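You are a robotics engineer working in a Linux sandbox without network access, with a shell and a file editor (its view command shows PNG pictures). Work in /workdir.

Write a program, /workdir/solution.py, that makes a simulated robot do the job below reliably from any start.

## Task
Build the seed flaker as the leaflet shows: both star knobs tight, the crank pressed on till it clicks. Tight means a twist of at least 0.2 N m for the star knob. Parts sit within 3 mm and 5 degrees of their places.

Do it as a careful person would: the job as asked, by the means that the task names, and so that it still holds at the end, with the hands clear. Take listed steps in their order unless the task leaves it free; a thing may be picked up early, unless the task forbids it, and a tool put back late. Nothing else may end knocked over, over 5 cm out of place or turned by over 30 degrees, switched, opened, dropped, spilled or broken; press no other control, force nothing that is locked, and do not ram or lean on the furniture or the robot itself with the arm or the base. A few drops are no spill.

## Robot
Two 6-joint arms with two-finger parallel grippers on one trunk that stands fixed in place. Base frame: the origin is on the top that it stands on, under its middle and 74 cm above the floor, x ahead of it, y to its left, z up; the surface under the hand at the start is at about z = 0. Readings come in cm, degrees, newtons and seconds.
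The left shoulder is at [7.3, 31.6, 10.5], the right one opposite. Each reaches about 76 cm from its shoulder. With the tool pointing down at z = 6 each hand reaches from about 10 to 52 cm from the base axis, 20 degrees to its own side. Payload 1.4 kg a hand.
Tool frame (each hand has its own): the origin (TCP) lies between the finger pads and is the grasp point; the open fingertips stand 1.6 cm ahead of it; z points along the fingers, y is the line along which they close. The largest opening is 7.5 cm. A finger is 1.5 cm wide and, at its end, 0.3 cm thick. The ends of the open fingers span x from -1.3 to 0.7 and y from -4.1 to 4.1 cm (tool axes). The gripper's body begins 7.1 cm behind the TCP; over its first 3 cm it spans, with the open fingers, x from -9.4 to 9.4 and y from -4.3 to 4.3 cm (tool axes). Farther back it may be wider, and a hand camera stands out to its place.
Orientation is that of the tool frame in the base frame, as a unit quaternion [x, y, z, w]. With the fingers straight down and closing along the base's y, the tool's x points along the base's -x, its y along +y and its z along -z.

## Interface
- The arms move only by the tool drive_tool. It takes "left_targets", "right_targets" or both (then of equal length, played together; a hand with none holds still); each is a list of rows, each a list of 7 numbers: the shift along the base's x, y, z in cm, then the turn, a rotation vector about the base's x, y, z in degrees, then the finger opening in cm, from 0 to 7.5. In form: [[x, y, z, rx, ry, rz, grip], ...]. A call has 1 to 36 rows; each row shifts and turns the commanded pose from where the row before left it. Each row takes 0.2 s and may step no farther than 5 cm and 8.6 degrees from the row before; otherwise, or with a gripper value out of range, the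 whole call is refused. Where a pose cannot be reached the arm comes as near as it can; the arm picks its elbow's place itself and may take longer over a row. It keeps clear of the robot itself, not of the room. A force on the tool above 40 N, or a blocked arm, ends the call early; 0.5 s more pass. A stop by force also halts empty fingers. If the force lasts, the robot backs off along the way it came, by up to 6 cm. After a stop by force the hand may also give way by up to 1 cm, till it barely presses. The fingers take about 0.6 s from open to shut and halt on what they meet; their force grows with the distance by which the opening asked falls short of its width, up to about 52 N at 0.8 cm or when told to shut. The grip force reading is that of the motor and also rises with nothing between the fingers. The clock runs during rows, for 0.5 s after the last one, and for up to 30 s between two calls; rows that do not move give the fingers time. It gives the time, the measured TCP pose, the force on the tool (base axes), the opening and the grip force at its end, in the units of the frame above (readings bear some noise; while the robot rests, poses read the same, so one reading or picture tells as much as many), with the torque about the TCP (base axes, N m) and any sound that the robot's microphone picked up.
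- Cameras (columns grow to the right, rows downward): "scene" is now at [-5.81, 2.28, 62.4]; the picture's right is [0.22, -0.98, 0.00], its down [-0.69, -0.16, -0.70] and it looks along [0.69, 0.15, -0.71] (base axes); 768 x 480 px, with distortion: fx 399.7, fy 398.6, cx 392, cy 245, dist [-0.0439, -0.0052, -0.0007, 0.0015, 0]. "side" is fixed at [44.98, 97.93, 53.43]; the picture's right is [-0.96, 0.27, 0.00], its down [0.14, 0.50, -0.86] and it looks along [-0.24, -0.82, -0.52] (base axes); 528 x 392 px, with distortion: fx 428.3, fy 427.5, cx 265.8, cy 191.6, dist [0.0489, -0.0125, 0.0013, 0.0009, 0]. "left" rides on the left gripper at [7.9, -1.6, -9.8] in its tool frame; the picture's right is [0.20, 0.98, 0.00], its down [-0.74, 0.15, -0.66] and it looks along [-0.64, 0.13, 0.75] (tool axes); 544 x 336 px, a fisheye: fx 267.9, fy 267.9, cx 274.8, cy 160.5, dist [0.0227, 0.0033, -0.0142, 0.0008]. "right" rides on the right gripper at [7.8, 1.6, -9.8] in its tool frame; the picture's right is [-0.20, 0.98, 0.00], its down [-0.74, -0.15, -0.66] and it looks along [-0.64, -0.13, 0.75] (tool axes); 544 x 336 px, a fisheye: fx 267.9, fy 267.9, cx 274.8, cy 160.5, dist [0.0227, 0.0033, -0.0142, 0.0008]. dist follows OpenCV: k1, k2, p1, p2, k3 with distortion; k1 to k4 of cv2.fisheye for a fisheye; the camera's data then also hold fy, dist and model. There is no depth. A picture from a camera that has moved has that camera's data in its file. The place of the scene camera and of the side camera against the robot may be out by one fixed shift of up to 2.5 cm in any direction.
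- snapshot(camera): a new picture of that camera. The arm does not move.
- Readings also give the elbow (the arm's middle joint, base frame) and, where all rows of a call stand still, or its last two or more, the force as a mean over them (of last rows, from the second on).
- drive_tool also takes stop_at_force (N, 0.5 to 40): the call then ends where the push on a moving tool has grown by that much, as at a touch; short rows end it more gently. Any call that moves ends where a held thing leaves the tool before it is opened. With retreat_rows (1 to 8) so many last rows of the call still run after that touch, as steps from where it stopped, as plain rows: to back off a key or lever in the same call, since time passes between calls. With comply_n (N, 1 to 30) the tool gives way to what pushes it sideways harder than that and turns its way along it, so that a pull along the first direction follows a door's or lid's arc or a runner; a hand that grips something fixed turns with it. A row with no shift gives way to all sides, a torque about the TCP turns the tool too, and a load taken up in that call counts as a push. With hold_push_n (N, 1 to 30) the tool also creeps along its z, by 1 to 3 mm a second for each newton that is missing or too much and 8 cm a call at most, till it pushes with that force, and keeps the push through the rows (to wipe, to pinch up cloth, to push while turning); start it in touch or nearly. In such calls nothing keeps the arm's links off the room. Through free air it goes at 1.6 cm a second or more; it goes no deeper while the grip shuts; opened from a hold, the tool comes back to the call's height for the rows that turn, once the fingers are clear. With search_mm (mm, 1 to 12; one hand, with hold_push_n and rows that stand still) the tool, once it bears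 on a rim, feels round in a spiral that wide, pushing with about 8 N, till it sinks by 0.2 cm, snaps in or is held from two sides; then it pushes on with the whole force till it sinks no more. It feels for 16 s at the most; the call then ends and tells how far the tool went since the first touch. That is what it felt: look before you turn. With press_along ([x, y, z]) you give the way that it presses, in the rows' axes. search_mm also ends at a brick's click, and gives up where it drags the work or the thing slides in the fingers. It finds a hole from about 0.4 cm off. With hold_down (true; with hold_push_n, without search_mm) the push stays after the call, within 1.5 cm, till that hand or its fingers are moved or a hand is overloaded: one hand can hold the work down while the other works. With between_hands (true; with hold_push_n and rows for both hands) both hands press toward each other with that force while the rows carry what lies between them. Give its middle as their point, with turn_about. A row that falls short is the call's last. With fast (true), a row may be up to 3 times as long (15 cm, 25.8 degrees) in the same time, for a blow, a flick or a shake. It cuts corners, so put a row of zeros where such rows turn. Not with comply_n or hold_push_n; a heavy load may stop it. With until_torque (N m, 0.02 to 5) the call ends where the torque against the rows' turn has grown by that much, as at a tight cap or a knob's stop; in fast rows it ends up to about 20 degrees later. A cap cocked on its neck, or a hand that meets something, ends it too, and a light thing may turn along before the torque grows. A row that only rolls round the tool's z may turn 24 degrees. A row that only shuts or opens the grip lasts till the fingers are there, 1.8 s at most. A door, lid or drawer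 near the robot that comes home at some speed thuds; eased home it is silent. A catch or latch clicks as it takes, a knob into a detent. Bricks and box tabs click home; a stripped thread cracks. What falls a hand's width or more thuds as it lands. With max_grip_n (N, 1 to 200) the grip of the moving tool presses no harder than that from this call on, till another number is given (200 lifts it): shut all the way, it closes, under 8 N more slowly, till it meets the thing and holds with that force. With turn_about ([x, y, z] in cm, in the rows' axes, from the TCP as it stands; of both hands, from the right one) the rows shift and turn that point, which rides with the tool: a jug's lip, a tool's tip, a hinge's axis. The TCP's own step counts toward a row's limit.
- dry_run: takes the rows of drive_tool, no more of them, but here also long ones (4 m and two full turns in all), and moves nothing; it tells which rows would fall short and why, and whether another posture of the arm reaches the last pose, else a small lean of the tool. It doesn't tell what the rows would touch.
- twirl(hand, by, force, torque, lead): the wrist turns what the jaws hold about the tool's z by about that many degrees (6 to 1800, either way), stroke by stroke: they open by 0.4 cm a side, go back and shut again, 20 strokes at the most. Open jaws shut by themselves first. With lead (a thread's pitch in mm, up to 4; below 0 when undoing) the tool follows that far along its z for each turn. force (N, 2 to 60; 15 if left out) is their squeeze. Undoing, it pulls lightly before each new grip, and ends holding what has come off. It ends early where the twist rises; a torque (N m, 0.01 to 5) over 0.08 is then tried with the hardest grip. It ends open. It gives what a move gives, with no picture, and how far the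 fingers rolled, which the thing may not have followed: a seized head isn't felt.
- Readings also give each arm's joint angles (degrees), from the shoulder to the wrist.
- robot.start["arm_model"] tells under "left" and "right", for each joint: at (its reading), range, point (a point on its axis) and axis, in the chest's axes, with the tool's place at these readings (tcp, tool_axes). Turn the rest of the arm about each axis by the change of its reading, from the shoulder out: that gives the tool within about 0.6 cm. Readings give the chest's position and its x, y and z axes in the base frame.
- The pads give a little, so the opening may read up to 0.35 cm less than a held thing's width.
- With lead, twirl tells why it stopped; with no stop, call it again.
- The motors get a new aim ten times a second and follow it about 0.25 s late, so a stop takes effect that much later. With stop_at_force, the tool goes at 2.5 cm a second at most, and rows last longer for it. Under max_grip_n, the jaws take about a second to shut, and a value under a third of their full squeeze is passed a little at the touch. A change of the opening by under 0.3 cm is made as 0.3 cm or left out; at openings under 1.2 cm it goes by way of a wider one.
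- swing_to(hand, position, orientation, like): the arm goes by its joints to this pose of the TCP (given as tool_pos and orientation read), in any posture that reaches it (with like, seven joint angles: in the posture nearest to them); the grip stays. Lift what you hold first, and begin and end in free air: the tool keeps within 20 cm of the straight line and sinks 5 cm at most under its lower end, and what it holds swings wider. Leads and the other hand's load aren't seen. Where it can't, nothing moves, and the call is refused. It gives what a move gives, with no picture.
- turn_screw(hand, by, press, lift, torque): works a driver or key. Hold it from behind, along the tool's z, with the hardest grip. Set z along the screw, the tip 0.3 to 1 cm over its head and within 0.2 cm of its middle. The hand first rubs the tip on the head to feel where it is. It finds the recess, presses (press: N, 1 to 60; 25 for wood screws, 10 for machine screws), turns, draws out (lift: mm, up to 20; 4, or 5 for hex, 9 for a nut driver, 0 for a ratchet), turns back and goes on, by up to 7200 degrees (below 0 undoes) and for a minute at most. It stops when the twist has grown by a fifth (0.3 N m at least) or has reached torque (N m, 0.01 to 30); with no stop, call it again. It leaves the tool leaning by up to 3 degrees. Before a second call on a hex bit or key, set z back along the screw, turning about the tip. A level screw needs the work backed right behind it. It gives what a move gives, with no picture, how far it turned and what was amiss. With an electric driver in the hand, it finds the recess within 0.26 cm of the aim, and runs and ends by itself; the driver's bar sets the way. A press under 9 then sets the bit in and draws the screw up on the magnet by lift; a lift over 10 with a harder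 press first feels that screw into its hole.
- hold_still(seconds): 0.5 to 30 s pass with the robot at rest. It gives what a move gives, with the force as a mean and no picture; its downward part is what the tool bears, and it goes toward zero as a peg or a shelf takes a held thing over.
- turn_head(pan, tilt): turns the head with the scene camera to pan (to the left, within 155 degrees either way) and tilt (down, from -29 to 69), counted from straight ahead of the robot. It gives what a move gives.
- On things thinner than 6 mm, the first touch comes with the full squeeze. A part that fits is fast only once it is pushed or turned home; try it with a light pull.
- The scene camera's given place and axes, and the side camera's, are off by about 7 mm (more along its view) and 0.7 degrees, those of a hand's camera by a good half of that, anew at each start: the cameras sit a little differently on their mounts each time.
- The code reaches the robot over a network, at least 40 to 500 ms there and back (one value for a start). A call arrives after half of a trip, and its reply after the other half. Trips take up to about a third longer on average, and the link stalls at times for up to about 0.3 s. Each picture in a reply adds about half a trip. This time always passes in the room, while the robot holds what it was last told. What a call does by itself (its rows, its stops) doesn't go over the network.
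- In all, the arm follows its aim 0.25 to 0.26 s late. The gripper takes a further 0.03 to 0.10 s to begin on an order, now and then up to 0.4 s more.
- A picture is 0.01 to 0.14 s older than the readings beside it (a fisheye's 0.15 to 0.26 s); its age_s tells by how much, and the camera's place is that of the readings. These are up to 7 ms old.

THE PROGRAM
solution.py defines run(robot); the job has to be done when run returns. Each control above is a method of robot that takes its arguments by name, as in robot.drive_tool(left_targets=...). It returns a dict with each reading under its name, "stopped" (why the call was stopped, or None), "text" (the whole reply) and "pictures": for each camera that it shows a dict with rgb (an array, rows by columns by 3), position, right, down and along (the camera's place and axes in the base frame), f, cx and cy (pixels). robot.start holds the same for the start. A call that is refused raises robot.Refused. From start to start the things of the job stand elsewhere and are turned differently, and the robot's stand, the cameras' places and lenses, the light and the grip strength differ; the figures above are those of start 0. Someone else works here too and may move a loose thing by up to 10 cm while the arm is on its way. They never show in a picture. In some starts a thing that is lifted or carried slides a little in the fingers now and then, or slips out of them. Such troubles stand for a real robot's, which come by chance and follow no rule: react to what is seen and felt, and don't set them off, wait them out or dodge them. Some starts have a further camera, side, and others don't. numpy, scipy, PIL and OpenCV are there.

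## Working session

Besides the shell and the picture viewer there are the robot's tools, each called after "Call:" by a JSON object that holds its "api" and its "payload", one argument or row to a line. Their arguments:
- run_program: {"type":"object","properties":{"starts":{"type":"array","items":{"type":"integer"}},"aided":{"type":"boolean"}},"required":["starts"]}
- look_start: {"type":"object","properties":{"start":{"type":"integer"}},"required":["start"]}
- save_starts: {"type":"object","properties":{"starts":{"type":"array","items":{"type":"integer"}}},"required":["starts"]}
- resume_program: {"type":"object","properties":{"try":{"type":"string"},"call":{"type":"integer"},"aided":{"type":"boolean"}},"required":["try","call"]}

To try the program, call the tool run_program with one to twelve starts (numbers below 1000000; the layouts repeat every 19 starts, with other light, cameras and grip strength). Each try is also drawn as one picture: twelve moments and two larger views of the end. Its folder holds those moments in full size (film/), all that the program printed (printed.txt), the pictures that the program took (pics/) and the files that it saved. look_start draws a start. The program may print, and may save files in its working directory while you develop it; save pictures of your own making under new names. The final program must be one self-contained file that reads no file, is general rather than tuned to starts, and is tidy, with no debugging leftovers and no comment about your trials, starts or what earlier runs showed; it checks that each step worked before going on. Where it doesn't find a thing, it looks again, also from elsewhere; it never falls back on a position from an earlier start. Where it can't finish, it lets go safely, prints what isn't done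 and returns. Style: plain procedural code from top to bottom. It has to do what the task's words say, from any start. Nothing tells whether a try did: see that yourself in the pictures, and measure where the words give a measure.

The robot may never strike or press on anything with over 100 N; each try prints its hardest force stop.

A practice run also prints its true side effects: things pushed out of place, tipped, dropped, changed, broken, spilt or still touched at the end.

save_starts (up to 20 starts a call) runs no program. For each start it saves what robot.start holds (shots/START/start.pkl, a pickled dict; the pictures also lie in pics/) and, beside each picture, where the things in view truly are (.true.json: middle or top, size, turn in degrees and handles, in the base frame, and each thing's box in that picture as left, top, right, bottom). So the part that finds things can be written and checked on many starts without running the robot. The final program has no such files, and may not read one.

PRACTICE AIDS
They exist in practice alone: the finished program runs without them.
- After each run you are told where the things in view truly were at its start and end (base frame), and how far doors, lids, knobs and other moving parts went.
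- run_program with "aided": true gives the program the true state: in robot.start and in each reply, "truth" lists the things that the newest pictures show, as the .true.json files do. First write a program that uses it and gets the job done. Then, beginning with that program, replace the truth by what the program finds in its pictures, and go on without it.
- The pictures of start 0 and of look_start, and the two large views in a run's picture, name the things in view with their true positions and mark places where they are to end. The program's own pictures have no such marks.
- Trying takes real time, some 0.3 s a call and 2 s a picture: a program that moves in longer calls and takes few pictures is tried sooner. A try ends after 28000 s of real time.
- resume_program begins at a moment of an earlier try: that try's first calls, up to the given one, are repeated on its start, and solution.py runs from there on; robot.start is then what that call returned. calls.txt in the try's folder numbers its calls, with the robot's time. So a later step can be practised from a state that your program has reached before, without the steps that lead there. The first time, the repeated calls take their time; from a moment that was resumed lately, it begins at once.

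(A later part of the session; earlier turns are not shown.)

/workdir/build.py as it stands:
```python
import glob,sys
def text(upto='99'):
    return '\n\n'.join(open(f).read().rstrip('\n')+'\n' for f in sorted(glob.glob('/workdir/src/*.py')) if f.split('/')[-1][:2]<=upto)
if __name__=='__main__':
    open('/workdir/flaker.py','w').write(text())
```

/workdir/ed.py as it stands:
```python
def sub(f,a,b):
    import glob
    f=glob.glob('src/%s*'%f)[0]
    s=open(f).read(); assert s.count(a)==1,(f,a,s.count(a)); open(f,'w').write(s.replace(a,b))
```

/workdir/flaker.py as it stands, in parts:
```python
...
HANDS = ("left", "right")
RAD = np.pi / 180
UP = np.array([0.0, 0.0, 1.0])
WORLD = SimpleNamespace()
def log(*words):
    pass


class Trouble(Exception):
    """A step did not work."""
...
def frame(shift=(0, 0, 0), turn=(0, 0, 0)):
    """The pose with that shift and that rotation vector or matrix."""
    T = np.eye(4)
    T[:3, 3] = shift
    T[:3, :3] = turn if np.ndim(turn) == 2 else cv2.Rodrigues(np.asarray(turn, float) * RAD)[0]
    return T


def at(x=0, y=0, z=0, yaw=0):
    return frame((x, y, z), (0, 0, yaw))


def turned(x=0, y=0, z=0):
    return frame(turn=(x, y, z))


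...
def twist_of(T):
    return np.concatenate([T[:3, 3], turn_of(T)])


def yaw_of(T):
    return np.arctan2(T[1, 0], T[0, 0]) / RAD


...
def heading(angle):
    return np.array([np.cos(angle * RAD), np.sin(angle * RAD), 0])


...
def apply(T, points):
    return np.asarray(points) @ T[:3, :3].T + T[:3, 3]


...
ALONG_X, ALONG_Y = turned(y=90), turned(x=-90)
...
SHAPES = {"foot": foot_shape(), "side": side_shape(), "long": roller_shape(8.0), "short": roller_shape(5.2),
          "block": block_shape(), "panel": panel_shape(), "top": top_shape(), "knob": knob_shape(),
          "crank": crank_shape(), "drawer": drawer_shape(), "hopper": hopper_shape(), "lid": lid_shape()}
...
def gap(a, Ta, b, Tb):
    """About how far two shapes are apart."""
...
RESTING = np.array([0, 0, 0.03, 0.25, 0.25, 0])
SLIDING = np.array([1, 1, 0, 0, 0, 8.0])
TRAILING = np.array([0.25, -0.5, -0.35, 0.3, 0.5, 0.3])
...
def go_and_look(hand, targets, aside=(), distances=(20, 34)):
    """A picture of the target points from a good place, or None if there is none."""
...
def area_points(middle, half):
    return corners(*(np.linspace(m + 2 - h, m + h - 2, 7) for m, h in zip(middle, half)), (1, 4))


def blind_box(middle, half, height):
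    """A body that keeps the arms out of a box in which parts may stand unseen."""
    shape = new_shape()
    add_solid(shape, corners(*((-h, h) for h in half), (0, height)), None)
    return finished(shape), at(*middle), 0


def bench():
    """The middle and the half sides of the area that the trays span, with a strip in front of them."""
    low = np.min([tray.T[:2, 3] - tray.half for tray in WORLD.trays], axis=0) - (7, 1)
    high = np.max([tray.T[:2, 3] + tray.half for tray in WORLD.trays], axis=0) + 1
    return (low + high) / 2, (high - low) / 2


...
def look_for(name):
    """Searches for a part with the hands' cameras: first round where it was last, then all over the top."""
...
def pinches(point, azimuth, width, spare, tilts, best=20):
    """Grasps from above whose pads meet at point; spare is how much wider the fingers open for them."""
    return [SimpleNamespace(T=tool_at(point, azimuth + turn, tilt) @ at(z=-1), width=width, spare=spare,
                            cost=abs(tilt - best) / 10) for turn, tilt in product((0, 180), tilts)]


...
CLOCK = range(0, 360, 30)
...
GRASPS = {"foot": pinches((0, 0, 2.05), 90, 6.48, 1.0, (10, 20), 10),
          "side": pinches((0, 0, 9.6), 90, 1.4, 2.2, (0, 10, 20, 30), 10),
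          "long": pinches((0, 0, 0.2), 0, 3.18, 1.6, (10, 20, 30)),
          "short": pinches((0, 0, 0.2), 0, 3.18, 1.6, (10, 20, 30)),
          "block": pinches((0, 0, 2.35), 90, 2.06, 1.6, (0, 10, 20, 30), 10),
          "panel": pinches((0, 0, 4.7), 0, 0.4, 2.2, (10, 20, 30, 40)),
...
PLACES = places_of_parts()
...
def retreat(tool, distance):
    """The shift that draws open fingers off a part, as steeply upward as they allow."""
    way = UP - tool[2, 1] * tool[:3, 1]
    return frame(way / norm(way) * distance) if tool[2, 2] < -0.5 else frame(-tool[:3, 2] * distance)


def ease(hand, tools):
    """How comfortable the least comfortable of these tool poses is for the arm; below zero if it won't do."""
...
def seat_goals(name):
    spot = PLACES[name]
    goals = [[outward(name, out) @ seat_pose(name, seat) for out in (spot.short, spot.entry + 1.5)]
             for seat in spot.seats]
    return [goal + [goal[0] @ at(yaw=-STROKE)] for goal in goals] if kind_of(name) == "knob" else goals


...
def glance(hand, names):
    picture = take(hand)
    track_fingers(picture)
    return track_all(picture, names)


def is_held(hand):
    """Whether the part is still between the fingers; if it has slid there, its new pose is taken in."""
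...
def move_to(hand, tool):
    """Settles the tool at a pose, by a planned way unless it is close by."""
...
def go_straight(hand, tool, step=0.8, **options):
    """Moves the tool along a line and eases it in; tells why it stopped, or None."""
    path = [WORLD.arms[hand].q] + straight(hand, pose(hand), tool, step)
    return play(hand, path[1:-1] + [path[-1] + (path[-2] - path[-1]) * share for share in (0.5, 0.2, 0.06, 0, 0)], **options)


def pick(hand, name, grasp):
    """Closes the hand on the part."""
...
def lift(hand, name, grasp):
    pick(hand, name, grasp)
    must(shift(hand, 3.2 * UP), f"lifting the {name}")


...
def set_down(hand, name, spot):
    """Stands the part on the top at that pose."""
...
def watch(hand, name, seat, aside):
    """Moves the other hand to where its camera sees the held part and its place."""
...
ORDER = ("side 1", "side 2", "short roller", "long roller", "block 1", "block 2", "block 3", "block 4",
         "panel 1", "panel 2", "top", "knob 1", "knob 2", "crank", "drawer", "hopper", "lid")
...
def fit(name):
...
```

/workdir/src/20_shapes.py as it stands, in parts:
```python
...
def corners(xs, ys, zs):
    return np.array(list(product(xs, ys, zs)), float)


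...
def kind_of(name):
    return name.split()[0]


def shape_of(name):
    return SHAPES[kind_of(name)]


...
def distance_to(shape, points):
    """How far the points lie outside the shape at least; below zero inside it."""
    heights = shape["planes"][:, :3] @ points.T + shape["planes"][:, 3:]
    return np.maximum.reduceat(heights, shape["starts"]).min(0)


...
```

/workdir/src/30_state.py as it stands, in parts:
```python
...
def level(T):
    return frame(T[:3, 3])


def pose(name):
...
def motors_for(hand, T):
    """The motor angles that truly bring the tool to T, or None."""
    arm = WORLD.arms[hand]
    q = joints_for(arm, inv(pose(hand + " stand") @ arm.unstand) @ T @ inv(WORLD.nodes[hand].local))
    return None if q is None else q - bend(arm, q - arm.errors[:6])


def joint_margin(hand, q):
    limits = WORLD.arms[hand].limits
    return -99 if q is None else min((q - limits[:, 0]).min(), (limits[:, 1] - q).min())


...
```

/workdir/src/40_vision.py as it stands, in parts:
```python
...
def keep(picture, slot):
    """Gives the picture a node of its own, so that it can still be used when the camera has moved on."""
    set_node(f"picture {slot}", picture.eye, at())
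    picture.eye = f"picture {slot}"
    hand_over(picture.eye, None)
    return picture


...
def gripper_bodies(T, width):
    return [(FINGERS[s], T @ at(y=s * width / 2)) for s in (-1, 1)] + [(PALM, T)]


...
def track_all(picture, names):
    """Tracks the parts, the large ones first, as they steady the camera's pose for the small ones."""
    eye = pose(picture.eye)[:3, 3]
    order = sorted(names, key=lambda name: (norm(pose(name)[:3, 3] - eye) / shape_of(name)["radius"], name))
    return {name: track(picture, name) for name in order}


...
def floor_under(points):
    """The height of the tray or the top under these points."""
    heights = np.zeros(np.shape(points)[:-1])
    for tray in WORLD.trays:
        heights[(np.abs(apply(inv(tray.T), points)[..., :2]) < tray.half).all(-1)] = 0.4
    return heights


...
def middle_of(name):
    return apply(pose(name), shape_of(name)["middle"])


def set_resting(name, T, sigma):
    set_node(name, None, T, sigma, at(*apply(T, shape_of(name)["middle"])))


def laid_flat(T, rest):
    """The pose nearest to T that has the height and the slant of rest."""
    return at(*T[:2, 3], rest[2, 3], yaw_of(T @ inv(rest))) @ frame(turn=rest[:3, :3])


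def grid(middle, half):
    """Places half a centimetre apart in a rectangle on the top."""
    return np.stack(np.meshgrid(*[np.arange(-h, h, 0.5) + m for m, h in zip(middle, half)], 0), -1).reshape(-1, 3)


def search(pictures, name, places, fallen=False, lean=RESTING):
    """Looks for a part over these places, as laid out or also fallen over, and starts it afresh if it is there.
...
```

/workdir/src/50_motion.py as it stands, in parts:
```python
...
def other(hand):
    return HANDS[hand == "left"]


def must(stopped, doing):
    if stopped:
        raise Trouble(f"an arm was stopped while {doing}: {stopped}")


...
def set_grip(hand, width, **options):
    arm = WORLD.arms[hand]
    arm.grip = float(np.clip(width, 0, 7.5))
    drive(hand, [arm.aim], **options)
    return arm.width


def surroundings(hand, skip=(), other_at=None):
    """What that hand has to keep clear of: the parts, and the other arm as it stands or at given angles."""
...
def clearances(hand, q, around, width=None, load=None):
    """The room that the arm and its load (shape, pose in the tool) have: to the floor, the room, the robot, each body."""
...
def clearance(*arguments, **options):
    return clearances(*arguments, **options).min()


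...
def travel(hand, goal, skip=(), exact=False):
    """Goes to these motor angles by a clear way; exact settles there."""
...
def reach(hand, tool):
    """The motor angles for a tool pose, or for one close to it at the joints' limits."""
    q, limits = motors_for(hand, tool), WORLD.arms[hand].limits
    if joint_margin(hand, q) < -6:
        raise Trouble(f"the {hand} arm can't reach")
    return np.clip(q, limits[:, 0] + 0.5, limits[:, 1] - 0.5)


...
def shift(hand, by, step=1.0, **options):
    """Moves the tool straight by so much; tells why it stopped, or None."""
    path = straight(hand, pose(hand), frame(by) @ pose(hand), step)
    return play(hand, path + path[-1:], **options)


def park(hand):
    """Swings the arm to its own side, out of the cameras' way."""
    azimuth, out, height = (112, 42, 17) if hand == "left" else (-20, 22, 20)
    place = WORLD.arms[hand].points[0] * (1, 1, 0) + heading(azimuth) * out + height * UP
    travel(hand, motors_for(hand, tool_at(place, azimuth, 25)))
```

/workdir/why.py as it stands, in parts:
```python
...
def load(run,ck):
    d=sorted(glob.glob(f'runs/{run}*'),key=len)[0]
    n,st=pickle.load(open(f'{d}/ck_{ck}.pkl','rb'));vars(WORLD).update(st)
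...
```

```bash
cd /workdir && cat > e4.py <<'E'
from ed import sub
def between(f,a,b,new):
    import glob
    fn=glob.glob(f'src/{f}*')[0];s=open(fn).read();i=s.index(a);j=s.index(b,i) if b else len(s)
    open(fn,'w').write(s[:i]+new+s[j:])
sub('30',"adrift=set(), fallen=set(),","adrift=set(),")
sub('40',"(name in WORLD.fallen)","(pose(name)[2, 2] < 0.998)")
sub('30','''def level(T):
    return frame(T[:3, 3])


''','')
sub('10',"from itertools import product","from functools import cache\nfrom itertools import islice, product")
between('60',"def look_for(name):",None,'''def look_for(name):
    """Searches for a part with the hands' cameras: first round where it was last, then all over the top."""
    shape, (middle, half) = shape_of(name), bench()
    areas = [(middle_of(name)[:2], (12, 12))] if name in WORLD.nodes else []
    areas += [(middle + half * (0, share), half * (1, 0.4)) for share in (-0.66, 0.66, 0)]
    riders = set(WORLD.seats) - {name} if name == "foot" else set()
    before = pose(name) if name in WORLD.nodes else at()

    def look(targets, distances):
        hand = min(HANDS, key=lambda hand: norm(WORLD.arms[hand].points[0] - targets.mean(0)) + 99 * bool(WORLD.arms[hand].holds))
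        picture = go_and_look(hand, [targets], [pose(picture.eye)[:3, 3] for picture in pictures], distances)
        if picture is not None:
            track_all(picture, WORLD.found - riders - {name})
            pictures.append(keep(picture, len(pictures)))

    def shows(places, leans):
        WORLD.found -= riders
        merits = (search(pictures, name, places, True, lean) for lean in leans)
        merit = next(filter(None, merits), 0)
        WORLD.found |= riders
        log("look for", name, places.mean(0), merit, merit and twist_of(pose(name)))
        return merit

    for middle, half in areas:
        pictures = []
        for leans in ([], [RESTING], [RESTING, LEANING]):
            WORLD.unknown["search"] = blind_box(middle, half, shape["points"][:, 2].max() + 3)
            look(area_points(middle, half), (22, 40))
            del WORLD.unknown["search"]
            if shows(grid(middle, half), leans):
                for _ in range(2):
                    look(apply(pose(name), shape["points"][::3]), 2 * shape["radius"] + np.array([13, 21]))
                if shows(grid(middle_of(name)[:2], (2.5, 2.5)), [RESTING, LEANING]):
                    if name == "foot" and abs(yaw_of(inv(before) @ pose(name))) > 90:
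                        set_resting(name, pose(name) @ turned(z=180), RESTING + SLIDING * 0.2)
                    return
    raise Trouble(f"the {name} is nowhere to be seen")
''')
sub('70','''"crank": pinches((1.8, 2.8, 0.3), 90, 0.49, 1.6, (0, 15, 30)),''','''"crank": pinches((1.8, 2.8, 0.3), 90, 0.49, 1.6, (0, 15, 30))
          + pinches((1.8, 2.8, -0.3), 90, 0.49, 1.6, (150, 165, 180), 160),''')
sub('70',"for turn in range(0, 181, 30)]","for turn in CLOCK]")
sub('70','''def place(seats,''','''CLASPS = {"side": [((0, s * 3.5, 9.3), ALONG_Y, 2.59, 0.6) for s in (-1, 1)] + [((0, s * 3.6, 3), ALONG_X, 1.4, 2) for s in (-1, 1)],
          "block": [((0, 0, 0.6), ALONG_X, 1.38, 1.8), ((0, 0, 0.6), ALONG_Y, 0.98, 1.8)],
          "panel": [((x, y, 3), at(), 6, 1.4) for x, y in product((-2.4, 2.4), (-0.22, 0.22))],
          "knob": [((0, 0, 0.85), at(yaw=turn) @ ALONG_X, 2.55, 2) for turn in CLOCK[:6]],
          "crank": [((1.8, 4.0, 0), at(), 1.8, 1.8), ((4.2, 5.47, 0), at(), 2.06, 1.8), ((0.7, 0, 0), at(), 2.18, 1.8)],
          "drawer": [((0, 5, 1.7), ALONG_X, 6.4, 1.1), ((0, -1.7, 2.02), at(), 1.25, 1.8)]
          + [((s * 2.5, 5, 1.69), at(), 3.37, 1.8) for s in (-1, 1)],
          "hopper": [((0, 0, 1.7), at(yaw=turn) @ ALONG_X, 4.05, 1.8) for turn in CLOCK[:6]],
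          "lid": [((0, 0, -0.1), at(yaw=turn) @ ALONG_X, 6.05, 1.4) for turn in CLOCK[:6]]}


@cache
def rescues(kind):
    """Grasps for a part that has fallen over, from all round the lines in CLASPS: (point, z along it, width, spare)."""
    grasps = [SimpleNamespace(T=at(*point) @ axis @ turned(z=angle) @ turned(x=flip) @ at(z=-1), width=width, spare=spare, cost=0)
              for (point, axis, width, spare), angle, flip in product(CLASPS.get(kind, []), range(0, 360, 10), (90, -90))]
    return [grasp for grasp in grasps
            if all(gap(*body, SHAPES[kind], at()) > 0.18 for body in gripper_bodies(grasp.T, grasp.width + 0.7))]


def place(seats,''')
between('70',"def carries(","def seat_goals",'''def has_room(hand, tool, around, width, least):
    """Whether the hand, opened that wide, is clear at that pose; its tips may touch the floor."""
    room = clearances(hand, motors_for(hand, tool), around, width)
    return room[0] > -0.15 and room[1:].min() > least


def carries(name, start, goals, hands=HANDS, grasps=None):
    """The ways, best first, in which a hand can take a part from start, or from mid-air, to one of the goals.

    A goal is the poses that the part goes through there, the one where it is let go first.
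    """
    options, spare = [], PLACES[name].spare
    for hand, grasp in product(hands, GRASPS[kind_of(name)] if grasps is None else grasps):
        taking = 1
        if start is not None:
            tool = start @ grasp.T
            taking = ease(hand, [tool, at(z=5) @ tool]) * (1 - tool[2, 2]) / 2 if tool[2, 2] < -0.55 else -1
        for i, goal in enumerate(goals if taking > 0 else ()):
            tools = [T @ grasp.T for T in goal]
            putting = ease(hand, tools + [retreat(tools[0], 3) @ tools[0]]) if tools[0][2, 2] < 0.1 else -1
            if putting > 0:
                options.append((grasp.cost - 0.5 * taking - putting, hand, grasp, i))
    arounds, clear = {hand: surroundings(hand, [name], []) for hand in hands}, {}
    for _, hand, grasp, i in sorted(options, key=lambda option: option[0]):
        if (hand, id(grasp)) not in clear:
            clear[hand, id(grasp)] = start is None or has_room(hand, start @ grasp.T, arounds[hand], grasp.width + grasp.spare, 0.15)
        if clear[hand, id(grasp)] and all(has_room(hand, T @ grasp.T, arounds[hand], grasp.width + min(spare, grasp.spare), -0.06)
                                          for T in goals[i]):
            yield hand, grasp, i


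def hands_gap(held, grasp):
    """How far two hands stay apart while one takes a part over from the other."""
    return min(gap(*a, *b) for spare in (0, 1) for a, b in product(
        gripper_bodies(held.T, held.width + (1 - spare) * min(held.spare, 1)), gripper_bodies(grasp.T, grasp.width + spare * grasp.spare)))


def meeting_pose(name, giver, held, grasp):
    """A pose in mid-air at which both hands can hold the part with these grasps, or None."""
    taker, options = other(giver), []
    for _ in range(3000):
        T = frame(WORLD.dice.uniform((18, -12, 16), (38, 10, 30)), WORLD.dice.normal(0, 120, 3))
        tools = [T @ held.T, T @ grasp.T]
        if (tools[0][1, 2] < tools[1][1, 2]) == (giver == "left") and max(tool[2, 2] for tool in tools) < 0.3:
            options.append((min(ease(hand, [tool, tool @ at(z=-4.5)]) for hand, tool in zip((giver, taker), tools)), T))
    around = surroundings(giver, other_at=[])
    for comfort, T in sorted(options, key=lambda option: -option[0])[:25]:
        q = motors_for(giver, T @ held.T)
        if (comfort > 0 and clearance(giver, q, around, held.width, (shape_of(name), inv(held.T))) > 3
                and np.delete(clearances(taker, motors_for(taker, T @ grasp.T), surroundings(taker, [name], [q])), [-3, -2, -1]).min() > 2):
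            return T
    return None


def pass_for(name, giver, held, goals, known):
    """A grasp with which the other hand can take the part over and bring it to a goal, and where; or None."""
    if giver not in known:
        known[giver] = list({id(grasp): grasp for _, grasp, _ in carries(name, None, goals, [other(giver)])}.values())
    if (giver, id(held)) not in known:
        ranked = sorted(((hands_gap(held, grasp), rank, grasp) for rank, grasp in enumerate(known[giver])),
                        key=lambda option: 0.02 * option[1] - min(option[0], 0.7))
        ways = ((grasp, meeting_pose(name, giver, held, grasp)) for room, _, grasp in ranked[:4] if room > 0.3)
        known[giver, id(held)] = next((way for way in ways if way[1] is not None), None)
    return known[giver, id(held)]


def lifts(name, start, goals, known):
    """The hands and grasps to take a part from start so that it gets to a goal, if need be by way of the other hand."""
    for hand, grasp, _ in carries(name, start, goals):
        yield hand, grasp
    for hand, grasp, _ in carries(name, start, [[start]], grasps=rescues(kind_of(name))) if start[2, 2] < 0.9 else ():
        if pass_for(name, hand, grasp, goals, known):
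            yield hand, grasp


''')
between('80',"def pick(","    error = twist_of(inv(pose(name) @ grasp.T) @ pose(hand))\n    width",'''def pick(hand, name, grasp):
    """Closes the hand on a part that lies on the top or is held out by the other hand."""
    arm, tool, passed = WORLD.arms[hand], pose(name) @ grasp.T, WORLD.arms[other(hand)].holds == name
    arm.grip = min(7.5, grasp.width + grasp.spare + 1.5 * (not passed))
    height = apply(pose(name), shape_of(name)["points"])[:, 2].max() - tool[2, 3] + 2.8
    before = frame(-4 * tool[:3, 2]) if passed else retreat(tool, height)
    for _ in range(4):
        move_to(hand, before @ pose(name) @ grasp.T)
        seen = [glance(camera, [name])[name] for camera in (HANDS if passed else [hand])]
        if not any(seen) and not passed:
            WORLD.found.discard(name)
            raise Trouble(f"the {name} isn't where it was")
        error = twist_of(inv(before @ pose(name) @ grasp.T) @ pose(hand))
        log("over", name, error)
        if norm(error / (0.4, 0.2, 0.4, 3, 3, 2)) < (0.6 if passed or grasp.spare < 1 else 1):
            break
    arm.grip = min(7.5, grasp.width + grasp.spare)
    must(go_straight(hand, pose(name) @ grasp.T), f"reaching for the {name}")
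''')
sub('80','''def let_go(''','''def pass_on(giver, name, grasp, meeting):
    """Holds the part out, and lets the other hand take it over."""
    arm = WORLD.arms[giver]
    park(other(giver))
    travel(giver, reach(giver, meeting @ arm.grasp.T))
    if not is_held(giver):
        raise Trouble(f"the {name} has slipped out")
    pick(other(giver), name, grasp)
    arm.holds, arm.lag = None, TRAILING
    set_grip(giver, arm.width + min(arm.grasp.spare, 1) + 0.15)
    must(shift(giver, -4.5 * pose(giver)[:3, 2], 0.7), f"leaving the {name}")
    park(giver)
    if not is_held(other(giver)):
        raise Trouble(f"the {name} has slipped out")


def let_go(''')
between('80',"    rest = at(*(pose(name) @ inv(spot)","def watch(",'''    rest = laid_flat(pose(name), spot)
    let_go(hand, name, None, min(1.5, WORLD.arms[hand].grasp.spare))
    set_resting(name, rest, RESTING + SLIDING * 0.25)


def free_spots(name, rest):
    """Groups of poses in which the part could rest so on the top or in a tray, those between the arms first."""
    radius = norm(apply(rest, shape_of(name)["points"])[:, :2], axis=1).max()
    rim = np.array([heading(angle) for angle in CLOCK]) * (radius + 1)
    points = corners(np.arange(14, 44, 2), np.arange(-30, 50, 2), [0])
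    for point in sorted(points, key=lambda point: norm(point[:2] - (22, 0))):
        floors = floor_under(np.vstack([point + rim, point + rim * 0.5]))
        if (np.ptp(floors) == 0 and all(norm(rack[:2] - point[:2]) > radius + 4.5 for rack in WORLD.racks)
                and all(distance_to(shape_of(part), apply(inv(pose(part)), [point + UP * 1.5]))[0] > radius + 2.5
                        for part in WORLD.found - {name})):
            yield [at(*point[:2], floors[0], yaw) @ rest for yaw in range(0, 360, 45)]


def put_aside(hand):
    """Sets what the hand holds down on a free spot."""
    name, grasp = WORLD.arms[hand].holds, WORLD.arms[hand].grasp
    for rest in shape_of(name)["rests"]:
        for spots in islice(free_spots(name, rest), 40):
            for _, _, i in carries(name, None, [[spot, at(z=3) @ spot] for spot in spots], [hand], [grasp]):
                return set_down(hand, name, spots[i])
    raise Trouble(f"there is no spot for the {name}")


def take_up(name, goals, known):
    """Lifts the part or one of its like; where no hand can do so usefully, moves it to a better spot."""
    if name not in WORLD.found:
        look_for(name)
    twins = [part for part in sorted(WORLD.found - set(WORLD.seats)) if kind_of(part) == kind_of(name)]
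    for twin in sorted(twins, key=lambda part: norm(middle_of(part) - middle_of("foot")) - 99 * pose(part)[2, 2]):
        WORLD.nodes[name], WORLD.nodes[twin] = WORLD.nodes[twin], WORLD.nodes[name]
        for hand, grasp in lifts(name, pose(name), goals, known):
            return lift(hand, name, grasp)
        WORLD.nodes[name], WORLD.nodes[twin] = WORLD.nodes[twin], WORLD.nodes[name]
    rest = max(shape_of(name)["rests"], key=lambda rest: rest[2, :3] @ pose(name)[2, :3])
    for grasps in (GRASPS[kind_of(name)], rescues(kind_of(name))):
        grasps = list({id(grasp): grasp for _, grasp, _ in carries(name, pose(name), [[pose(name)]], grasps=grasps)}.values())
        for spots in islice(free_spots(name, rest), 16 * bool(grasps)):
            for hand, grasp, i in carries(name, pose(name), [[spot, at(z=3) @ spot] for spot in spots], grasps=grasps):
                if (name, spots[i].tobytes()) not in known:
                    known[name, spots[i].tobytes()] = any(lifts(name, spots[i], goals, known))
                if known[name, spots[i].tobytes()]:
                    lift(hand, name, grasp)
                    return set_down(hand, name, spots[i])
    WORLD.found.discard(name)
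    raise Trouble(f"no hand can bring the {name} to its place")


def fetch(name):
    """Gets the part into a hand that can bring it to a seat; gives that hand and the seat."""
    goals, known = seat_goals(name), {}
    for _ in range(8):
        hand = next((hand for hand in HANDS if WORLD.arms[hand].holds == name), None)
        if hand is None:
            take_up(name, goals, known)
            continue
        grasp = WORLD.arms[hand].grasp
        for _, _, i in carries(name, None, goals, [hand], [grasp] * grasp.final):
            return hand, PLACES[name].seats[i]
        way = not grasp.final and pass_for(name, hand, grasp, goals, known)
        if way:
            pass_on(hand, name, *way)
        else:
            put_aside(hand)
    raise Trouble(f"no hand can bring the {name} to its place")


''')
sub('70',"cost=abs(tilt - best) / 10)","cost=abs(tilt - best) / 10, final=True)")
sub('70',"spare=spare, cost=0)","spare=spare, cost=0, final=False)")
between('90',"def put_aside(","def fit(","")
between('90',"    if name in WORLD.threaded:","    WORLD.arms[hand].seat","    hand, seat = WORLD.threaded.get(name) or fetch(name)\n")
sub('90','''    for hand in HANDS:
        arm = WORLD.arms[hand]
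        name, away = arm.holds, 3 * UP
''','''    for hand in sorted(HANDS, key=lambda hand: bool(WORLD.arms[hand].holds)):
        arm = WORLD.arms[hand]
        name, away = arm.holds, -3.5 * pose(hand)[:3, 2] if WORLD.arms[other(hand)].holds else 3 * UP
''')
E
python3 e4.py; python3 build.py; cat > t10.py <<'E'
import time,sys
from why import *
load('036_start2','slide_foot' if len(sys.argv)<2 else sys.argv[1])
for k in CLASPS:
    t=time.time();r=rescues(k);print(k,len(r),'%.1f'%(time.time()-t))
E
python3 t10.py
```

```text
side 120 0.1
block 36 0.0
panel 288 0.1
knob 432 0.1
crank 216 0.1
drawer 204 0.1
hopper 243 0.1
lid 42 0.1
```

```bash
cd /workdir && cat > t10.py <<'E'
import time,sys
from why import *
prev=dict(zip(ORDER,('slide_foot',)+tuple(n.replace(' ','_') for n in ORDER)))
def trial(name,rest,xy,yaw):
    load('036_start2',prev[name]);WORLD.adrift=set();out=[]
    WORLD.found-={p for p in WORLD.found-set(WORLD.seats) if kind_of(p)==kind_of(name) and p!=name}
    T=at(*xy,floor_under(np.array([[*xy,0.]]))[0],yaw)@rest
    if min(gap(shape_of(name),T,shape_of(p),pose(p)) for p in WORLD.found-{name})<0.3: return None
    set_resting(name,T,RESTING)
    def lift(h,n,g):
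        out.append('%s%s(%.0f)'%(h[0],'S' if g.final else 'R',np.arccos(-(pose(n)@g.T)[2,2])/RAD));a=WORLD.arms[h];a.holds,a.grasp=n,g
    def sd(h,n,s): out.append('down%s'%s[:2,3].round());set_resting(n,s,RESTING);WORLD.arms[h].holds=None
    def po(h,n,g,m):
        a=WORLD.arms[h];out.append('pass g%.2f m%.0f/%.0f'%(hands_gap(a.grasp,g),joint_margin(h,motors_for(h,m@a.grasp.T)),joint_margin(other(h),motors_for(other(h),m@g.T))));a.holds=None;b=WORLD.arms[other(h)];b.holds,b.grasp=n,g
    F.lift,F.set_down,F.pass_on=lift,sd,po
    t=time.time()
    try: fetch(name)
    except Trouble as e: out.append('FAIL')
    return ' '.join(out)+' %.0fs'%(time.time()-t)
rng=np.random.default_rng(0)
for name in sys.argv[1].split(','):
    for k,rest in enumerate(shape_of(name)['rests']):
        if k==0 and len(shape_of(name)['rests'])>1: continue
        res=[]
        while len(res)<int(sys.argv[2]):
            xy=rng.uniform((20,25),(46,55)) if kind_of(name) in('side','block','panel','top') else rng.uniform((20,-25),(46,8))
            r=trial(name,rest,xy,rng.uniform(0,360))
            if r: res.append(r)
        print(name,k,' | '.join(res),flush=True)
E
(timeout 550 python3 t10.py "block 4,panel 2,side 2,top,knob 2" 3 > v/a.txt 2>&1 &) ; timeout 550 python3 t10.py "crank,drawer,hopper,lid,long roller" 3; cat v/a.txt
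```

```text
crank 1 lS(15) 0s | rS(15) 0s | FAIL 0s
crank 2 rR(2) pass g1.41 m21/17 2s | rR(18) pass g0.48 m11/12 1s | lR(32) pass g1.25 m20/33 1s
crank 3 lR(23) pass g1.05 m19/32 1s | rR(7) pass g0.64 m43/26 1s | lR(13) pass g1.22 m11/32 1s
drawer 1 rR(4) pass g0.39 m31/20 1s | rR(26) pass g0.37 m23/22 1s | rR(6) pass g1.57 m13/17 1s
drawer 2 rR(16) pass g1.43 m28/48 1s | rR(26) pass g0.55 m19/48 1s | rR(16) pass g1.43 m28/48 1s
drawer 3 lR(19) pass g2.82 m15/39 1s | lR(9) pass g2.26 m29/7 0s | rR(9) pass g2.92 m23/27 0s
drawer 4 lR(30) pass g0.46 m33/29 1s | rR(20) pass g1.41 m6/49 1s | lR(10) pass g0.60 m18/51 1s
hopper 1 rR(10) pass g2.64 m14/14 2s | rR(20) pass g2.56 m22/7 2s | lR(10) pass g3.16 m22/33 1s
hopper 2 rS(39) 0s | lR(29) pass g2.09 m28/21 1s | rR(19) pass g0.77 m24/23 2s
lid 1 rR(10) pass g0.85 m19/38 2s | rR(10) pass g0.85 m19/38 2s | rR(49) pass g1.56 m36/24 1s
lid 2 rR(20) pass g1.08 m18/19 1s | rR(20) pass g1.68 m15/3 1s | rR(30) pass g0.85 m13/21 1s
long roller 0 lS(10) 0s | rS(20) 0s | rS(20) down[15.  3.] rS(10) 0s
block 4 1 lR(10) down[16.  0.] rR(10) pass g0.37 m15/21 1s | lR(0) down[16.  0.] rR(10) pass g0.37 m15/21 1s | lR(0) down[16.  0.] rR(10) pass g0.37 m15/21 0s
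block 4 2 FAIL 0s | lR(0) down[16.  0.] rR(10) pass g0.65 m27/13 1s | FAIL 0s
block 4 3 lR(0) down[18.  0.] rR(0) pass g0.71 m15/20 1s | lR(0) down[18.  0.] rR(0) pass g0.71 m15/20 1s | lR(10) down[18.  0.] rR(0) pass g0.71 m15/20 1s
```

```bash
cd /workdir && sleep 45; cat v/a.txt; cat > t11.py <<'E'
exec(open('t10.py').read().split("rng=")[0])
rng=np.random.default_rng(1)
name=sys.argv[1];rest=shape_of(name)['rests'][int(sys.argv[2])];n=0
for _ in range(int(sys.argv[3])):
    xy=rng.uniform((20,25),(46,55)) if kind_of(name) in('side','block','panel','top') else rng.uniform((20,-25),(46,8));yaw=rng.uniform(0,360)
    r=trial(name,rest,xy,yaw)
    if r and 'FAIL' in r:
        print(xy.round(),round(yaw),r);WORLD.found.add(name)
        for hand in HANDS:
            ar=surroundings(hand,[name],[]);names=['floor','room','robot']+sorted(WORLD.found-{name});o=[]
            for g in GRASPS[kind_of(name)]+rescues(kind_of(name)):
                tool=pose(name)@g.T
                if tool[2,2]<-.55 and ease(hand,[tool,at(z=5)@tool])>0:
                    c=clearances(hand,motors_for(hand,tool),ar,g.width+g.spare);o.append((round(c.min(),2),names[c.argmin()],g.width,round(np.arccos(-tool[2,2])/RAD)))
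            print(hand,sorted(o)[::-1][:6])
E
python3 t11.py "block 4" 2 8; python3 t11.py crank 1 12
```

```text
block 4 1 lR(10) down[16.  0.] rR(10) pass g0.37 m15/21 1s | lR(0) down[16.  0.] rR(10) pass g0.37 m15/21 1s | lR(0) down[16.  0.] rR(10) pass g0.37 m15/21 0s
block 4 2 FAIL 0s | lR(0) down[16.  0.] rR(10) pass g0.65 m27/13 1s | FAIL 0s
block 4 3 lR(0) down[18.  0.] rR(0) pass g0.71 m15/20 1s | lR(0) down[18.  0.] rR(0) pass g0.71 m15/20 1s | lR(10) down[18.  0.] rR(0) pass g0.71 m15/20 1s
panel 2 1 FAIL 31s | FAIL 36s | FAIL 14s
side 2 1 FAIL 0s | lR(20) pass g0.39 m43/8 1s | lR(20) pass g0.39 m43/8 1s
side 2 2 lR(10) pass g0.34 m49/39 0s | lR(10) pass g0.34 m49/39 0s | FAIL 0s
side 2 3 lR(10) down[ 9. -1.] rR(10) pass g4.40 m37/43 1s | lR(10) pass g0.67 m31/44 0s | lR(20) pass g2.42 m31/34 0s
side 2 4 lR(20) pass g4.41 m37/21 0s | FAIL 0s | lR(10) pass g4.54 m38/27 0s
top 0 lS(20) 0s | lS(20) 0s | lS(20) 0s
[45. 34.] 152 FAIL 0s
left [(np.float64(-1.42), 'room', 0.98, 0)]
right []
[27. 40.] 353 FAIL 0s
left [(np.float64(-0.56), 'floor', 0.98, 50)]
right []
[45. -1.] 195 FAIL 0s
left []
right [(np.float64(-0.62), 'room', 0.49, 15), (np.float64(-1.82), 'room', 0.49, 30)]
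```

```bash
cd /workdir && cat v/a.txt | tail -3; python3 - <<'E'
from ed import sub
sub('70','''[((0, 0, 0.6), ALONG_X, 1.38, 1.8), ((0, 0, 0.6), ALONG_Y, 0.98, 1.8)],''','''[((0, 0, 0.45), ALONG_X, 1.38, 1.8), ((0, 0, 0.45), ALONG_Y, 0.98, 1.8), ((0, 0, 2.25), ALONG_X, 2.06, 1.6),
                    ((0, 0, 2.25), ALONG_Y, 1.57, 1.6), ((0, 0, 1.5), at(), 3, 1.6)],''')
sub('70','''[((1.8, 4.0, 0), at(), 1.8, 1.8), ((4.2, 5.47, 0), at(), 2.06, 1.8), ((0.7, 0, 0), at(), 2.18, 1.8)],''','''[((1.8, 4.0, 0), at(), 1.8, 1.8)] + [(point, axis, 2.1, 1.8) for point, axis
                                                        in product(((4.0, 5.47, 0), (0.7, 0, 0)), (at(), ALONG_Y))],''')
E
python3 build.py; python3 t11.py "block 4" 2 10; python3 t11.py "side 2" 1 10;  python3 t11.py "side 2" 4 6; cat > t12.py <<'E'
from why import *
load('036_start2','panel_1');name='panel 2';goals=seat_goals(name)
for hand in HANDS:
    G=list({id(g):g for _,g,_ in carries(name,None,goals,[hand])}.values());print(hand,len(G))
    for h in rescues('panel')[::9]:
        if h.T[1,2]>.8: print(h.T[:3,3],h.T[:3,2],h.T[:3,0],np.array([hands_gap(h,g) for g in G]))
E
python3 t12.py
```

```text
knob 2 1 rR(0) pass g0.35 m17/20 2s | rR(0) pass g0.35 m33/36 2s | FAIL 1s
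knob 2 2 lR(20) down[19. -1.] rR(20) pass g0.43 m23/18 2s | FAIL 0s | rR(40) pass g0.44 m23/18 1s
knob 2 3 rS(27) down[17. -0.] lS(27) 2s | rS(27) down[17. -0.] lS(27) 2s | lS(24) 0s
[45. 34.] 152 FAIL 0s
left [(np.float64(0.03), 'floor', 2.59, 10), (np.float64(0.03), 'floor', 2.59, 10), (np.float64(-0.05), 'floor', 2.59, 20), (np.float64(-0.05), 'floor', 2.59, 20)]
right []
[42. 37.] 198 FAIL 0s
left [(np.float64(0.03), 'floor', 2.59, 10), (np.float64(0.03), 'floor', 2.59, 10), (np.float64(-0.05), 'floor', 2.59, 20), (np.float64(-0.05), 'floor', 2.59, 20)]
right []
left 6
[-2.4  -1.22  3.  ] [0. 1. 0.] [-1.  0.  0.] [-0.12 -0.02 -0.14 -0.01 -0.22 -0.02]
[-2.4  -0.78  3.  ] [0. 1. 0.] [-1.  0.  0.] [-0.14 -0.13 -0.14 -0.14 -0.23 -0.14]
[ 2.4  -1.22  3.  ] [0. 1. 0.] [-1.  0.  0.] [ 0.14  0.2   0.13 -0.13  0.22 -0.15]
[ 2.4  -0.78  3.  ] [0. 1. 0.] [-1.  0.  0.] [ 0.13  0.18  0.18 -0.21  0.22 -0.23]
right 2
[-2.4  -1.22  3.  ] [0. 1. 0.] [-1.  0.  0.] [-0.22 -0.02]
[-2.4  -0.78  3.  ] [0. 1. 0.] [-1.  0.  0.] [-0.23 -0.14]
[ 2.4  -1.22  3.  ] [0. 1. 0.] [-1.  0.  0.] [ 0.22 -0.15]
[ 2.4  -0.78  3.  ] [0. 1. 0.] [-1.  0.  0.] [ 0.22 -0.23]
```

```bash
cd /workdir && cat >> ed.py <<'E'
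def swap(f,a,b,new):
    import glob
    fn=glob.glob(f'/workdir/src/{f}*')[0];s=open(fn).read();i=s.index(a);j=s.index(b,i) if b else len(s)
    open(fn,'w').write(s[:i]+new+s[j:])
E
python3 - <<'E'
from ed import sub,swap
sub('70',"def pinches(point, azimuth, width, spare, tilts, best=20):","def pinches(point, azimuth, width, spare, tilts, best=20, cost=0):")
sub('70',"cost=abs(tilt - best) / 10, final","cost=cost + abs(tilt - best) / 10, final")
sub('70','''"side": pinches((0, 0, 9.6), 90, 1.4, 2.2, (0, 10, 20, 30), 10),''','''"side": [grasp for y in (0, -3, 3) for grasp in pinches((0, y, 9.8), 90, 1.4, 2.2, (0, 10, 20, 30), 10, 2 * abs(y))],''')
sub('70','''"panel": pinches((0, 0, 4.7), 0, 0.4, 2.2, (10, 20, 30, 40)),''','''"panel": [grasp for x in (0, -1.2, 1.2) for grasp in pinches((x, 0, 4.7), 0, 0.4, 2.2, (10, 20, 30, 40), 20, 5 * abs(x))],''')
sub('70',"(0, y, 9.8)","(0, y, 9.6)")
sub('70',"product((-2.4, 2.4), (-0.22, 0.22))","product((-2.7, 2.7), (-0.22, 0.22))")
swap('80',"def free_spots(","def put_aside(",'''def free_spots(name, rest):
    """Groups of poses in which the part could rest so on the top or in a tray, those between the arms first."""
    shape, others = shape_of(name), [(shape_of(part), pose(part)) for part in WORLD.found - {name}]
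    taken = np.array([rack[:2] for rack in WORLD.racks] + [(0, 0)] + [arm.points[0, :2] for arm in WORLD.arms.values()])
    room = np.r_[[4.5] * len(WORLD.racks), 8, 10, 10]

    def is_free(spot):
        points = apply(spot, shape["points"])
        floors = floor_under(points[:, None] + corners((-1, 1), (-1, 1), [0]))
        return (np.ptp(floors) == 0 and (norm(points[:, None, :2] - taken, axis=2) > room).all()
                and all(gap(shape, spot, *part) > 2.5 for part in others))

    for point in sorted(corners(np.arange(12, 44, 2.5), np.arange(-30, 50, 2.5), [0]), key=lambda point: norm(point[:2] - (22, 0))):
        spots = list(filter(is_free, (at(*point[:2], floor_under(point[None])[0], yaw) @ rest for yaw in range(0, 360, 45))))
        if spots:
            yield spots


''')
E
python3 build.py; (timeout 550 python3 t10.py "block 4,panel 2,side 2" 5 > v/a.txt 2>&1 &) ; timeout 550 python3 t11.py "knob 2" 1 12; timeout 550 python3 t11.py "knob 2" 2 12; sleep 20; cat v/a.txt
```

```text
[33.  6.] 52 FAIL 1s
left [(np.float64(-0.61), 'long roller', 2.55, 40), (np.float64(-0.7), 'foot', 2.55, 40), (np.float64(-0.91), 'top', 2.55, 30), (np.float64(-1.0), 'top', 2.55, 30), (np.float64(-1.06), 'foot', 2.55, 0), (np.float64(-1.15), 'top', 2.55, 20)]
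right [(np.float64(-0.11), 'floor', 2.55, 40), (np.float64(-0.2), 'drawer', 2.55, 40), (np.float64(-0.43), 'top', 2.55, 30), (np.float64(-0.48), 'top', 2.55, 30), (np.float64(-0.61), 'long roller', 2.55, 40), (np.float64(-0.7), 'top', 2.55, 30)]
[33.  6.] 52 FAIL 1s
left [(np.float64(-0.88), 'side 2', 2.55, 30), (np.float64(-1.57), 'side 2', 2.55, 31), (np.float64(-2.12), 'side 2', 2.55, 36), (np.float64(-2.39), 'side 2', 2.55, 48), (np.float64(-2.5), 'side 2', 2.55, 41), (np.float64(-2.8), 'floor', 2.55, 56)]
right [(np.float64(-0.33), 'floor', 2.55, 41), (np.float64(-0.39), 'foot', 2.55, 36), (np.float64(-0.39), 'foot', 2.55, 31), (np.float64(-0.55), 'floor', 2.55, 31), (np.float64(-0.62), 'floor', 2.55, 36), (np.float64(-0.67), 'floor', 2.55, 41)]
block 4 1 lR(0) down[18. -1.] rR(0) pass g0.58 m26/33 2s | lR(0) down[18. -1.] rR(0) pass g0.58 m26/33 1s | lR(0) down[18. -1.] rR(0) pass g0.58 m26/33 1s | lR(10) down[18. -0.] rR(0) pass g0.58 m26/33 1s | lR(0) down[18. -1.] rR(0) pass g0.58 m26/33 2s
block 4 2 lR(0) down[18. -0.] rR(0) pass g0.53 m29/23 2s | lR(0) down[18. -1.] rR(0) pass g0.53 m29/23 1s | lR(0) down[16.  0.] rR(10) pass g0.62 m27/19 1s | lR(10) down[18. -1.] rR(0) pass g0.53 m29/23 1s | lR(0) down[16.  0.] rR(10) pass g0.62 m27/19 1s
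block 4 3 lR(0) down[17.  0.] rR(0) pass g0.69 m21/29 1s | lR(0) down[17.  0.] rR(0) pass g0.69 m21/29 1s | lR(0) down[17.  0.] rR(0) pass g0.69 m21/29 2s | lR(0) down[17.  0.] rR(0) pass g0.69 m15/30 1s | lR(0) down[17.  0.] rR(0) pass g0.69 m15/30 1s
panel 2 1 FAIL 0s | lR(20) pass g0.67 m9/28 2s | FAIL 0s | lR(10) down[20. -0.] lR(0) pass g0.74 m28/23 1s | lR(0) pass g0.35 m34/28 1s
side 2 1 lR(10) pass g1.03 m9/3 1s | lR(10) pass g1.03 m9/3 1s | lR(10) pass g1.82 m28/3 1s | lR(20) pass g0.39 m43/8 1s | lR(0) pass g1.46 m17/3 1s
side 2 2 lR(10) pass g1.82 m49/33 0s | lR(0) pass g1.46 m55/33 0s | FAIL 0s | lR(10) pass g1.53 m11/31 0s | lR(10) pass g1.82 m49/33 0s
side 2 3 lR(20) pass g2.42 m31/34 0s | lR(20) pass g2.42 m31/34 0s | lR(10) pass g1.06 m31/41 0s | lR(10) down[17. -7.] rR(10) pass g4.40 m37/43 1s | lR(20) pass g2.42 m31/34 0s
side 2 4 lR(20) pass g5.37 m36/27 0s | lR(10) pass g4.54 m38/27 0s | lR(20) pass g4.41 m37/21 0s | lR(20) pass g5.37 m36/27 0s | lR(10) pass g4.54 m38/27 0s
```

```bash
cd /workdir && (timeout 550 python3 t11.py "panel 2" 1 25 > v/a.txt 2>&1 &) ; timeout 550 python3 t11.py "side 2" 2 25; sleep 15; echo; cat v/a.txt | sed 's/np.float64//g'; grep -n "def room_at" -A7 src/50_motion.py
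```

```text
[27. 30.] 349 FAIL 0s
left [(np.float64(-0.68), 'robot', 2.59, 10), (np.float64(-0.83), 'robot', 2.59, 10), (np.float64(-2.59), 'robot', 2.59, 20), (np.float64(-3.2), 'robot', 2.59, 20)]
right []

88:def room_at(points):
89-    """How far points are from what stands round the trays: leaflet, jars, wall, wall shelf and cloth."""
90-    rear = max([tray.T[0, 3] + tray.half[0] for tray in WORLD.trays], default=55)
91-    right = min([tray.T[1, 3] - tray.half[1] for tray in WORLD.trays], default=-25)
92-    x, y, z = (points - (rear, right, 0)).T
93-    return np.min([1 + 0.45 * z - x, 7 - x, y + 26, np.maximum(x + 42, 50 - z), np.maximum(y + 6, z - 6)], axis=0)
94-
95-
```

```bash
cd /workdir && sleep 20; cat v/a.txt | sed 's/np.float64//g'; pgrep -f t11
```

```text
[33. 54.] 52 FAIL 0s
left [((-0.15), 'floor', 6, 0), ((-0.18), 'top', 6, 10), ((-0.25), 'floor', 6, 10), ((-0.29), 'top', 6, 0), ((-0.33), 'floor', 6, 20), ((-0.39), 'floor', 6, 30)]
right []
[32. 29.] 145 FAIL 0s
left [((-0.33), 'floor', 6, 20), ((-0.39), 'foot', 6, 30), ((-0.39), 'floor', 6, 30), ((-0.41), 'floor', 6, 20), ((-0.42), 'floor', 6, 40), ((-0.43), 'side 1', 6, 10)]
right []
[33. 28.] 224 FAIL 0s
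left [((-0.15), 'floor', 6, 0), ((-0.18), 'floor', 6, 10), ((-0.19), 'floor', 6, 30), ((-0.33), 'floor', 6, 20), ((-0.59), 'floor', 6, 0), ((-0.62), 'floor', 6, 10)]
right [((-3.1), 'foot', 6, 50), ((-3.14), 'long roller', 6, 50)]
[45. 30.] 174 FAIL 0s
left [((-0.33), 'floor', 6, 20), ((-0.39), 'floor', 6, 30), ((-0.42), 'floor', 6, 40), ((-0.55), 'floor', 6, 0), ((-0.65), 'floor', 6, 10), ((-0.73), 'floor', 6, 20)]
right []
```

```bash
cd /workdir && python3 - <<'E'
from ed import sub,swap
sub('70',"product((-2.7, 2.7), (-0.22, 0.22))","product((-2.7, 2.7), (-0.4, -0.22, 0.22, 0.4))")
E
sed -i "s/^    log=F.log$/    log=F.log;vars(WORLD).setdefault('adrift',set())/;s/for n in names: fit(n);r.check(n)/for n in names: persist(fit,n,tries=3);r.check(n)/" mk; grep -h "TROUBLE\|CHECK" runs/036_start3/log.txt runs/036_start5/log.txt | cut -c1-150; ./mk 036_start3 t177 "recover();go('block 1','block 2','block 3','block 4')"
```

```text
47 CHECK survey
63 CHECK slide_foot
86 CHECK side 1
107 CHECK side 2
131 CHECK short roller
152 CHECK long roller
175 CHECK block 1
177 TROUBLE the block 2 isn't where it was
177 CHECK t177
203 CHECK crash
203 TROUBLE crash  ~~~~~^^^^^^^^^^^^^^^^^^^^^^^^   File "/workdir/frozen/f232228.py", line 1780, in fetch     look_for(name)     ~~~~~~~~^^^^^^   File
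39 CHECK survey
55 CHECK slide_foot
56 TROUBLE the left arm was stopped on its way: left hand out of reach, approached as far as the arm can
56 CHECK t56
81 CHECK side 1
127 CHECK side 2
153 CHECK short roller
165 TROUBLE the fingers didn't close well on the long roller
165 CHECK t165
181 TROUBLE the fingers didn't close well on the long roller
181 CHECK t181
197 TROUBLE the fingers didn't close well on the long roller
197 CHECK t197
213 TROUBLE the fingers didn't close well on the long roller
213 CHECK t213
252 CHECK long roller
270 CHECK block 1
272 TROUBLE the block 2 isn't where it was
272 CHECK t272
298 CHECK crash
298 TROUBLE crash  ~~~~~^^^^^^^^^^^^^^^^^^^^^^^^   File "/workdir/frozen/f232228.py", line 1780, in fetch     look_for(name)     ~~~~~~~~^^^^^^   File
runs/036_start3 177
```

```bash
cd /workdir && ./mk 036_start3 t177 "recover();go('block 2','block 3','block 4')"
```

```text
runs/036_start3 177
```

Call:
{"api": "resume_program", "payload": {
  "try": "036_start3",
  "call": 177
}}

```text
start 3: the program ran to its end; ended at 737 s after 115 calls; force stops 0; side effects: none; picture: runs/037_start3/film.png
truly, at the start (base frame, cm): flaker foot middle [41.4, 25.8, 1.3], turned -145.0 degrees; flaker side middle [43.9, 50.4, 7.0], turned -89.0 degrees; guard panel middle [41.1, 60.1, 3.4], turned -89.0 degrees; bearing block middle [32.4, 48.6, 1.9], turned -89.0 degrees; bearing block middle [26.4, 48.5, 1.9], turned -89.0 degrees; flaker side middle [44.1, 43.9, 7.0], turned 91.0 degrees; guard panel middle [46.6, 60.2, 3.4], turned -89.0 degrees; bearing block middle [32.6, 42.8, 1.9], turned -89.0 degrees; bearing block middle [26.6, 42.7, 1.9], turned -89.0 degrees; long roller middle [26.5, -0.1, 2.0], turned 0.0 degrees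; short roller middle [33.2, 1.3, 2.0], turned 0.0 degrees; flaker top middle [29.7, 59.0, 1.9], turned -89.0 degrees; seed hopper middle [46.0, -18.1, 3.9], turned -90.0 degrees; hopper lid middle [34.8, -17.7, 2.1], turned -90.0 degrees; flake drawer middle [44.4, -6.6, 2.2], turned -90.0 degrees; star knob middle [26.0, -13.2, 1.2], turned -90.0 degrees
truly, at the end (base frame, cm): flaker foot middle [31.4, 22.3, 1.3], turned -73.0 degrees; flaker side middle [30.3, 26.1, 7.6], turned -74.0 degrees; guard panel middle [41.1, 60.1, 3.4], turned -89.0 degrees; bearing block middle [34.1, 18.9, 10.9], turned -73.0 degrees; bearing block middle [28.7, 25.6, 10.9], turned -73.0 degrees; flaker side middle [32.6, 18.4, 7.6], turned 107.0 degrees; guard panel middle [46.6, 60.2, 3.4], turned -89.0 degrees; bearing block middle [31.9, 26.6, 10.9], turned -74.0 degrees; bearing block middle [31.0, 17.9, 10.9], turned -74.0 degrees; long roller middle [30.3, 20.5, 9.0], turned 17.0 degrees; short roller middle [33.1, 22.7, 9.0], turned 17.0 degrees; flaker top middle [29.7, 59.0, 1.9], turned -89.0 degrees; seed hopper middle [46.0, -18.1, 3.9], turned -90.0 degrees; hopper lid middle [34.8, -17.7, 2.1], turned -90.0 degrees; flake drawer middle [44.4, -6.6, 2.2], turned -90.0 degrees; star knob middle [26.0, -13.2, 1.2], turned -90.0 degrees
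```

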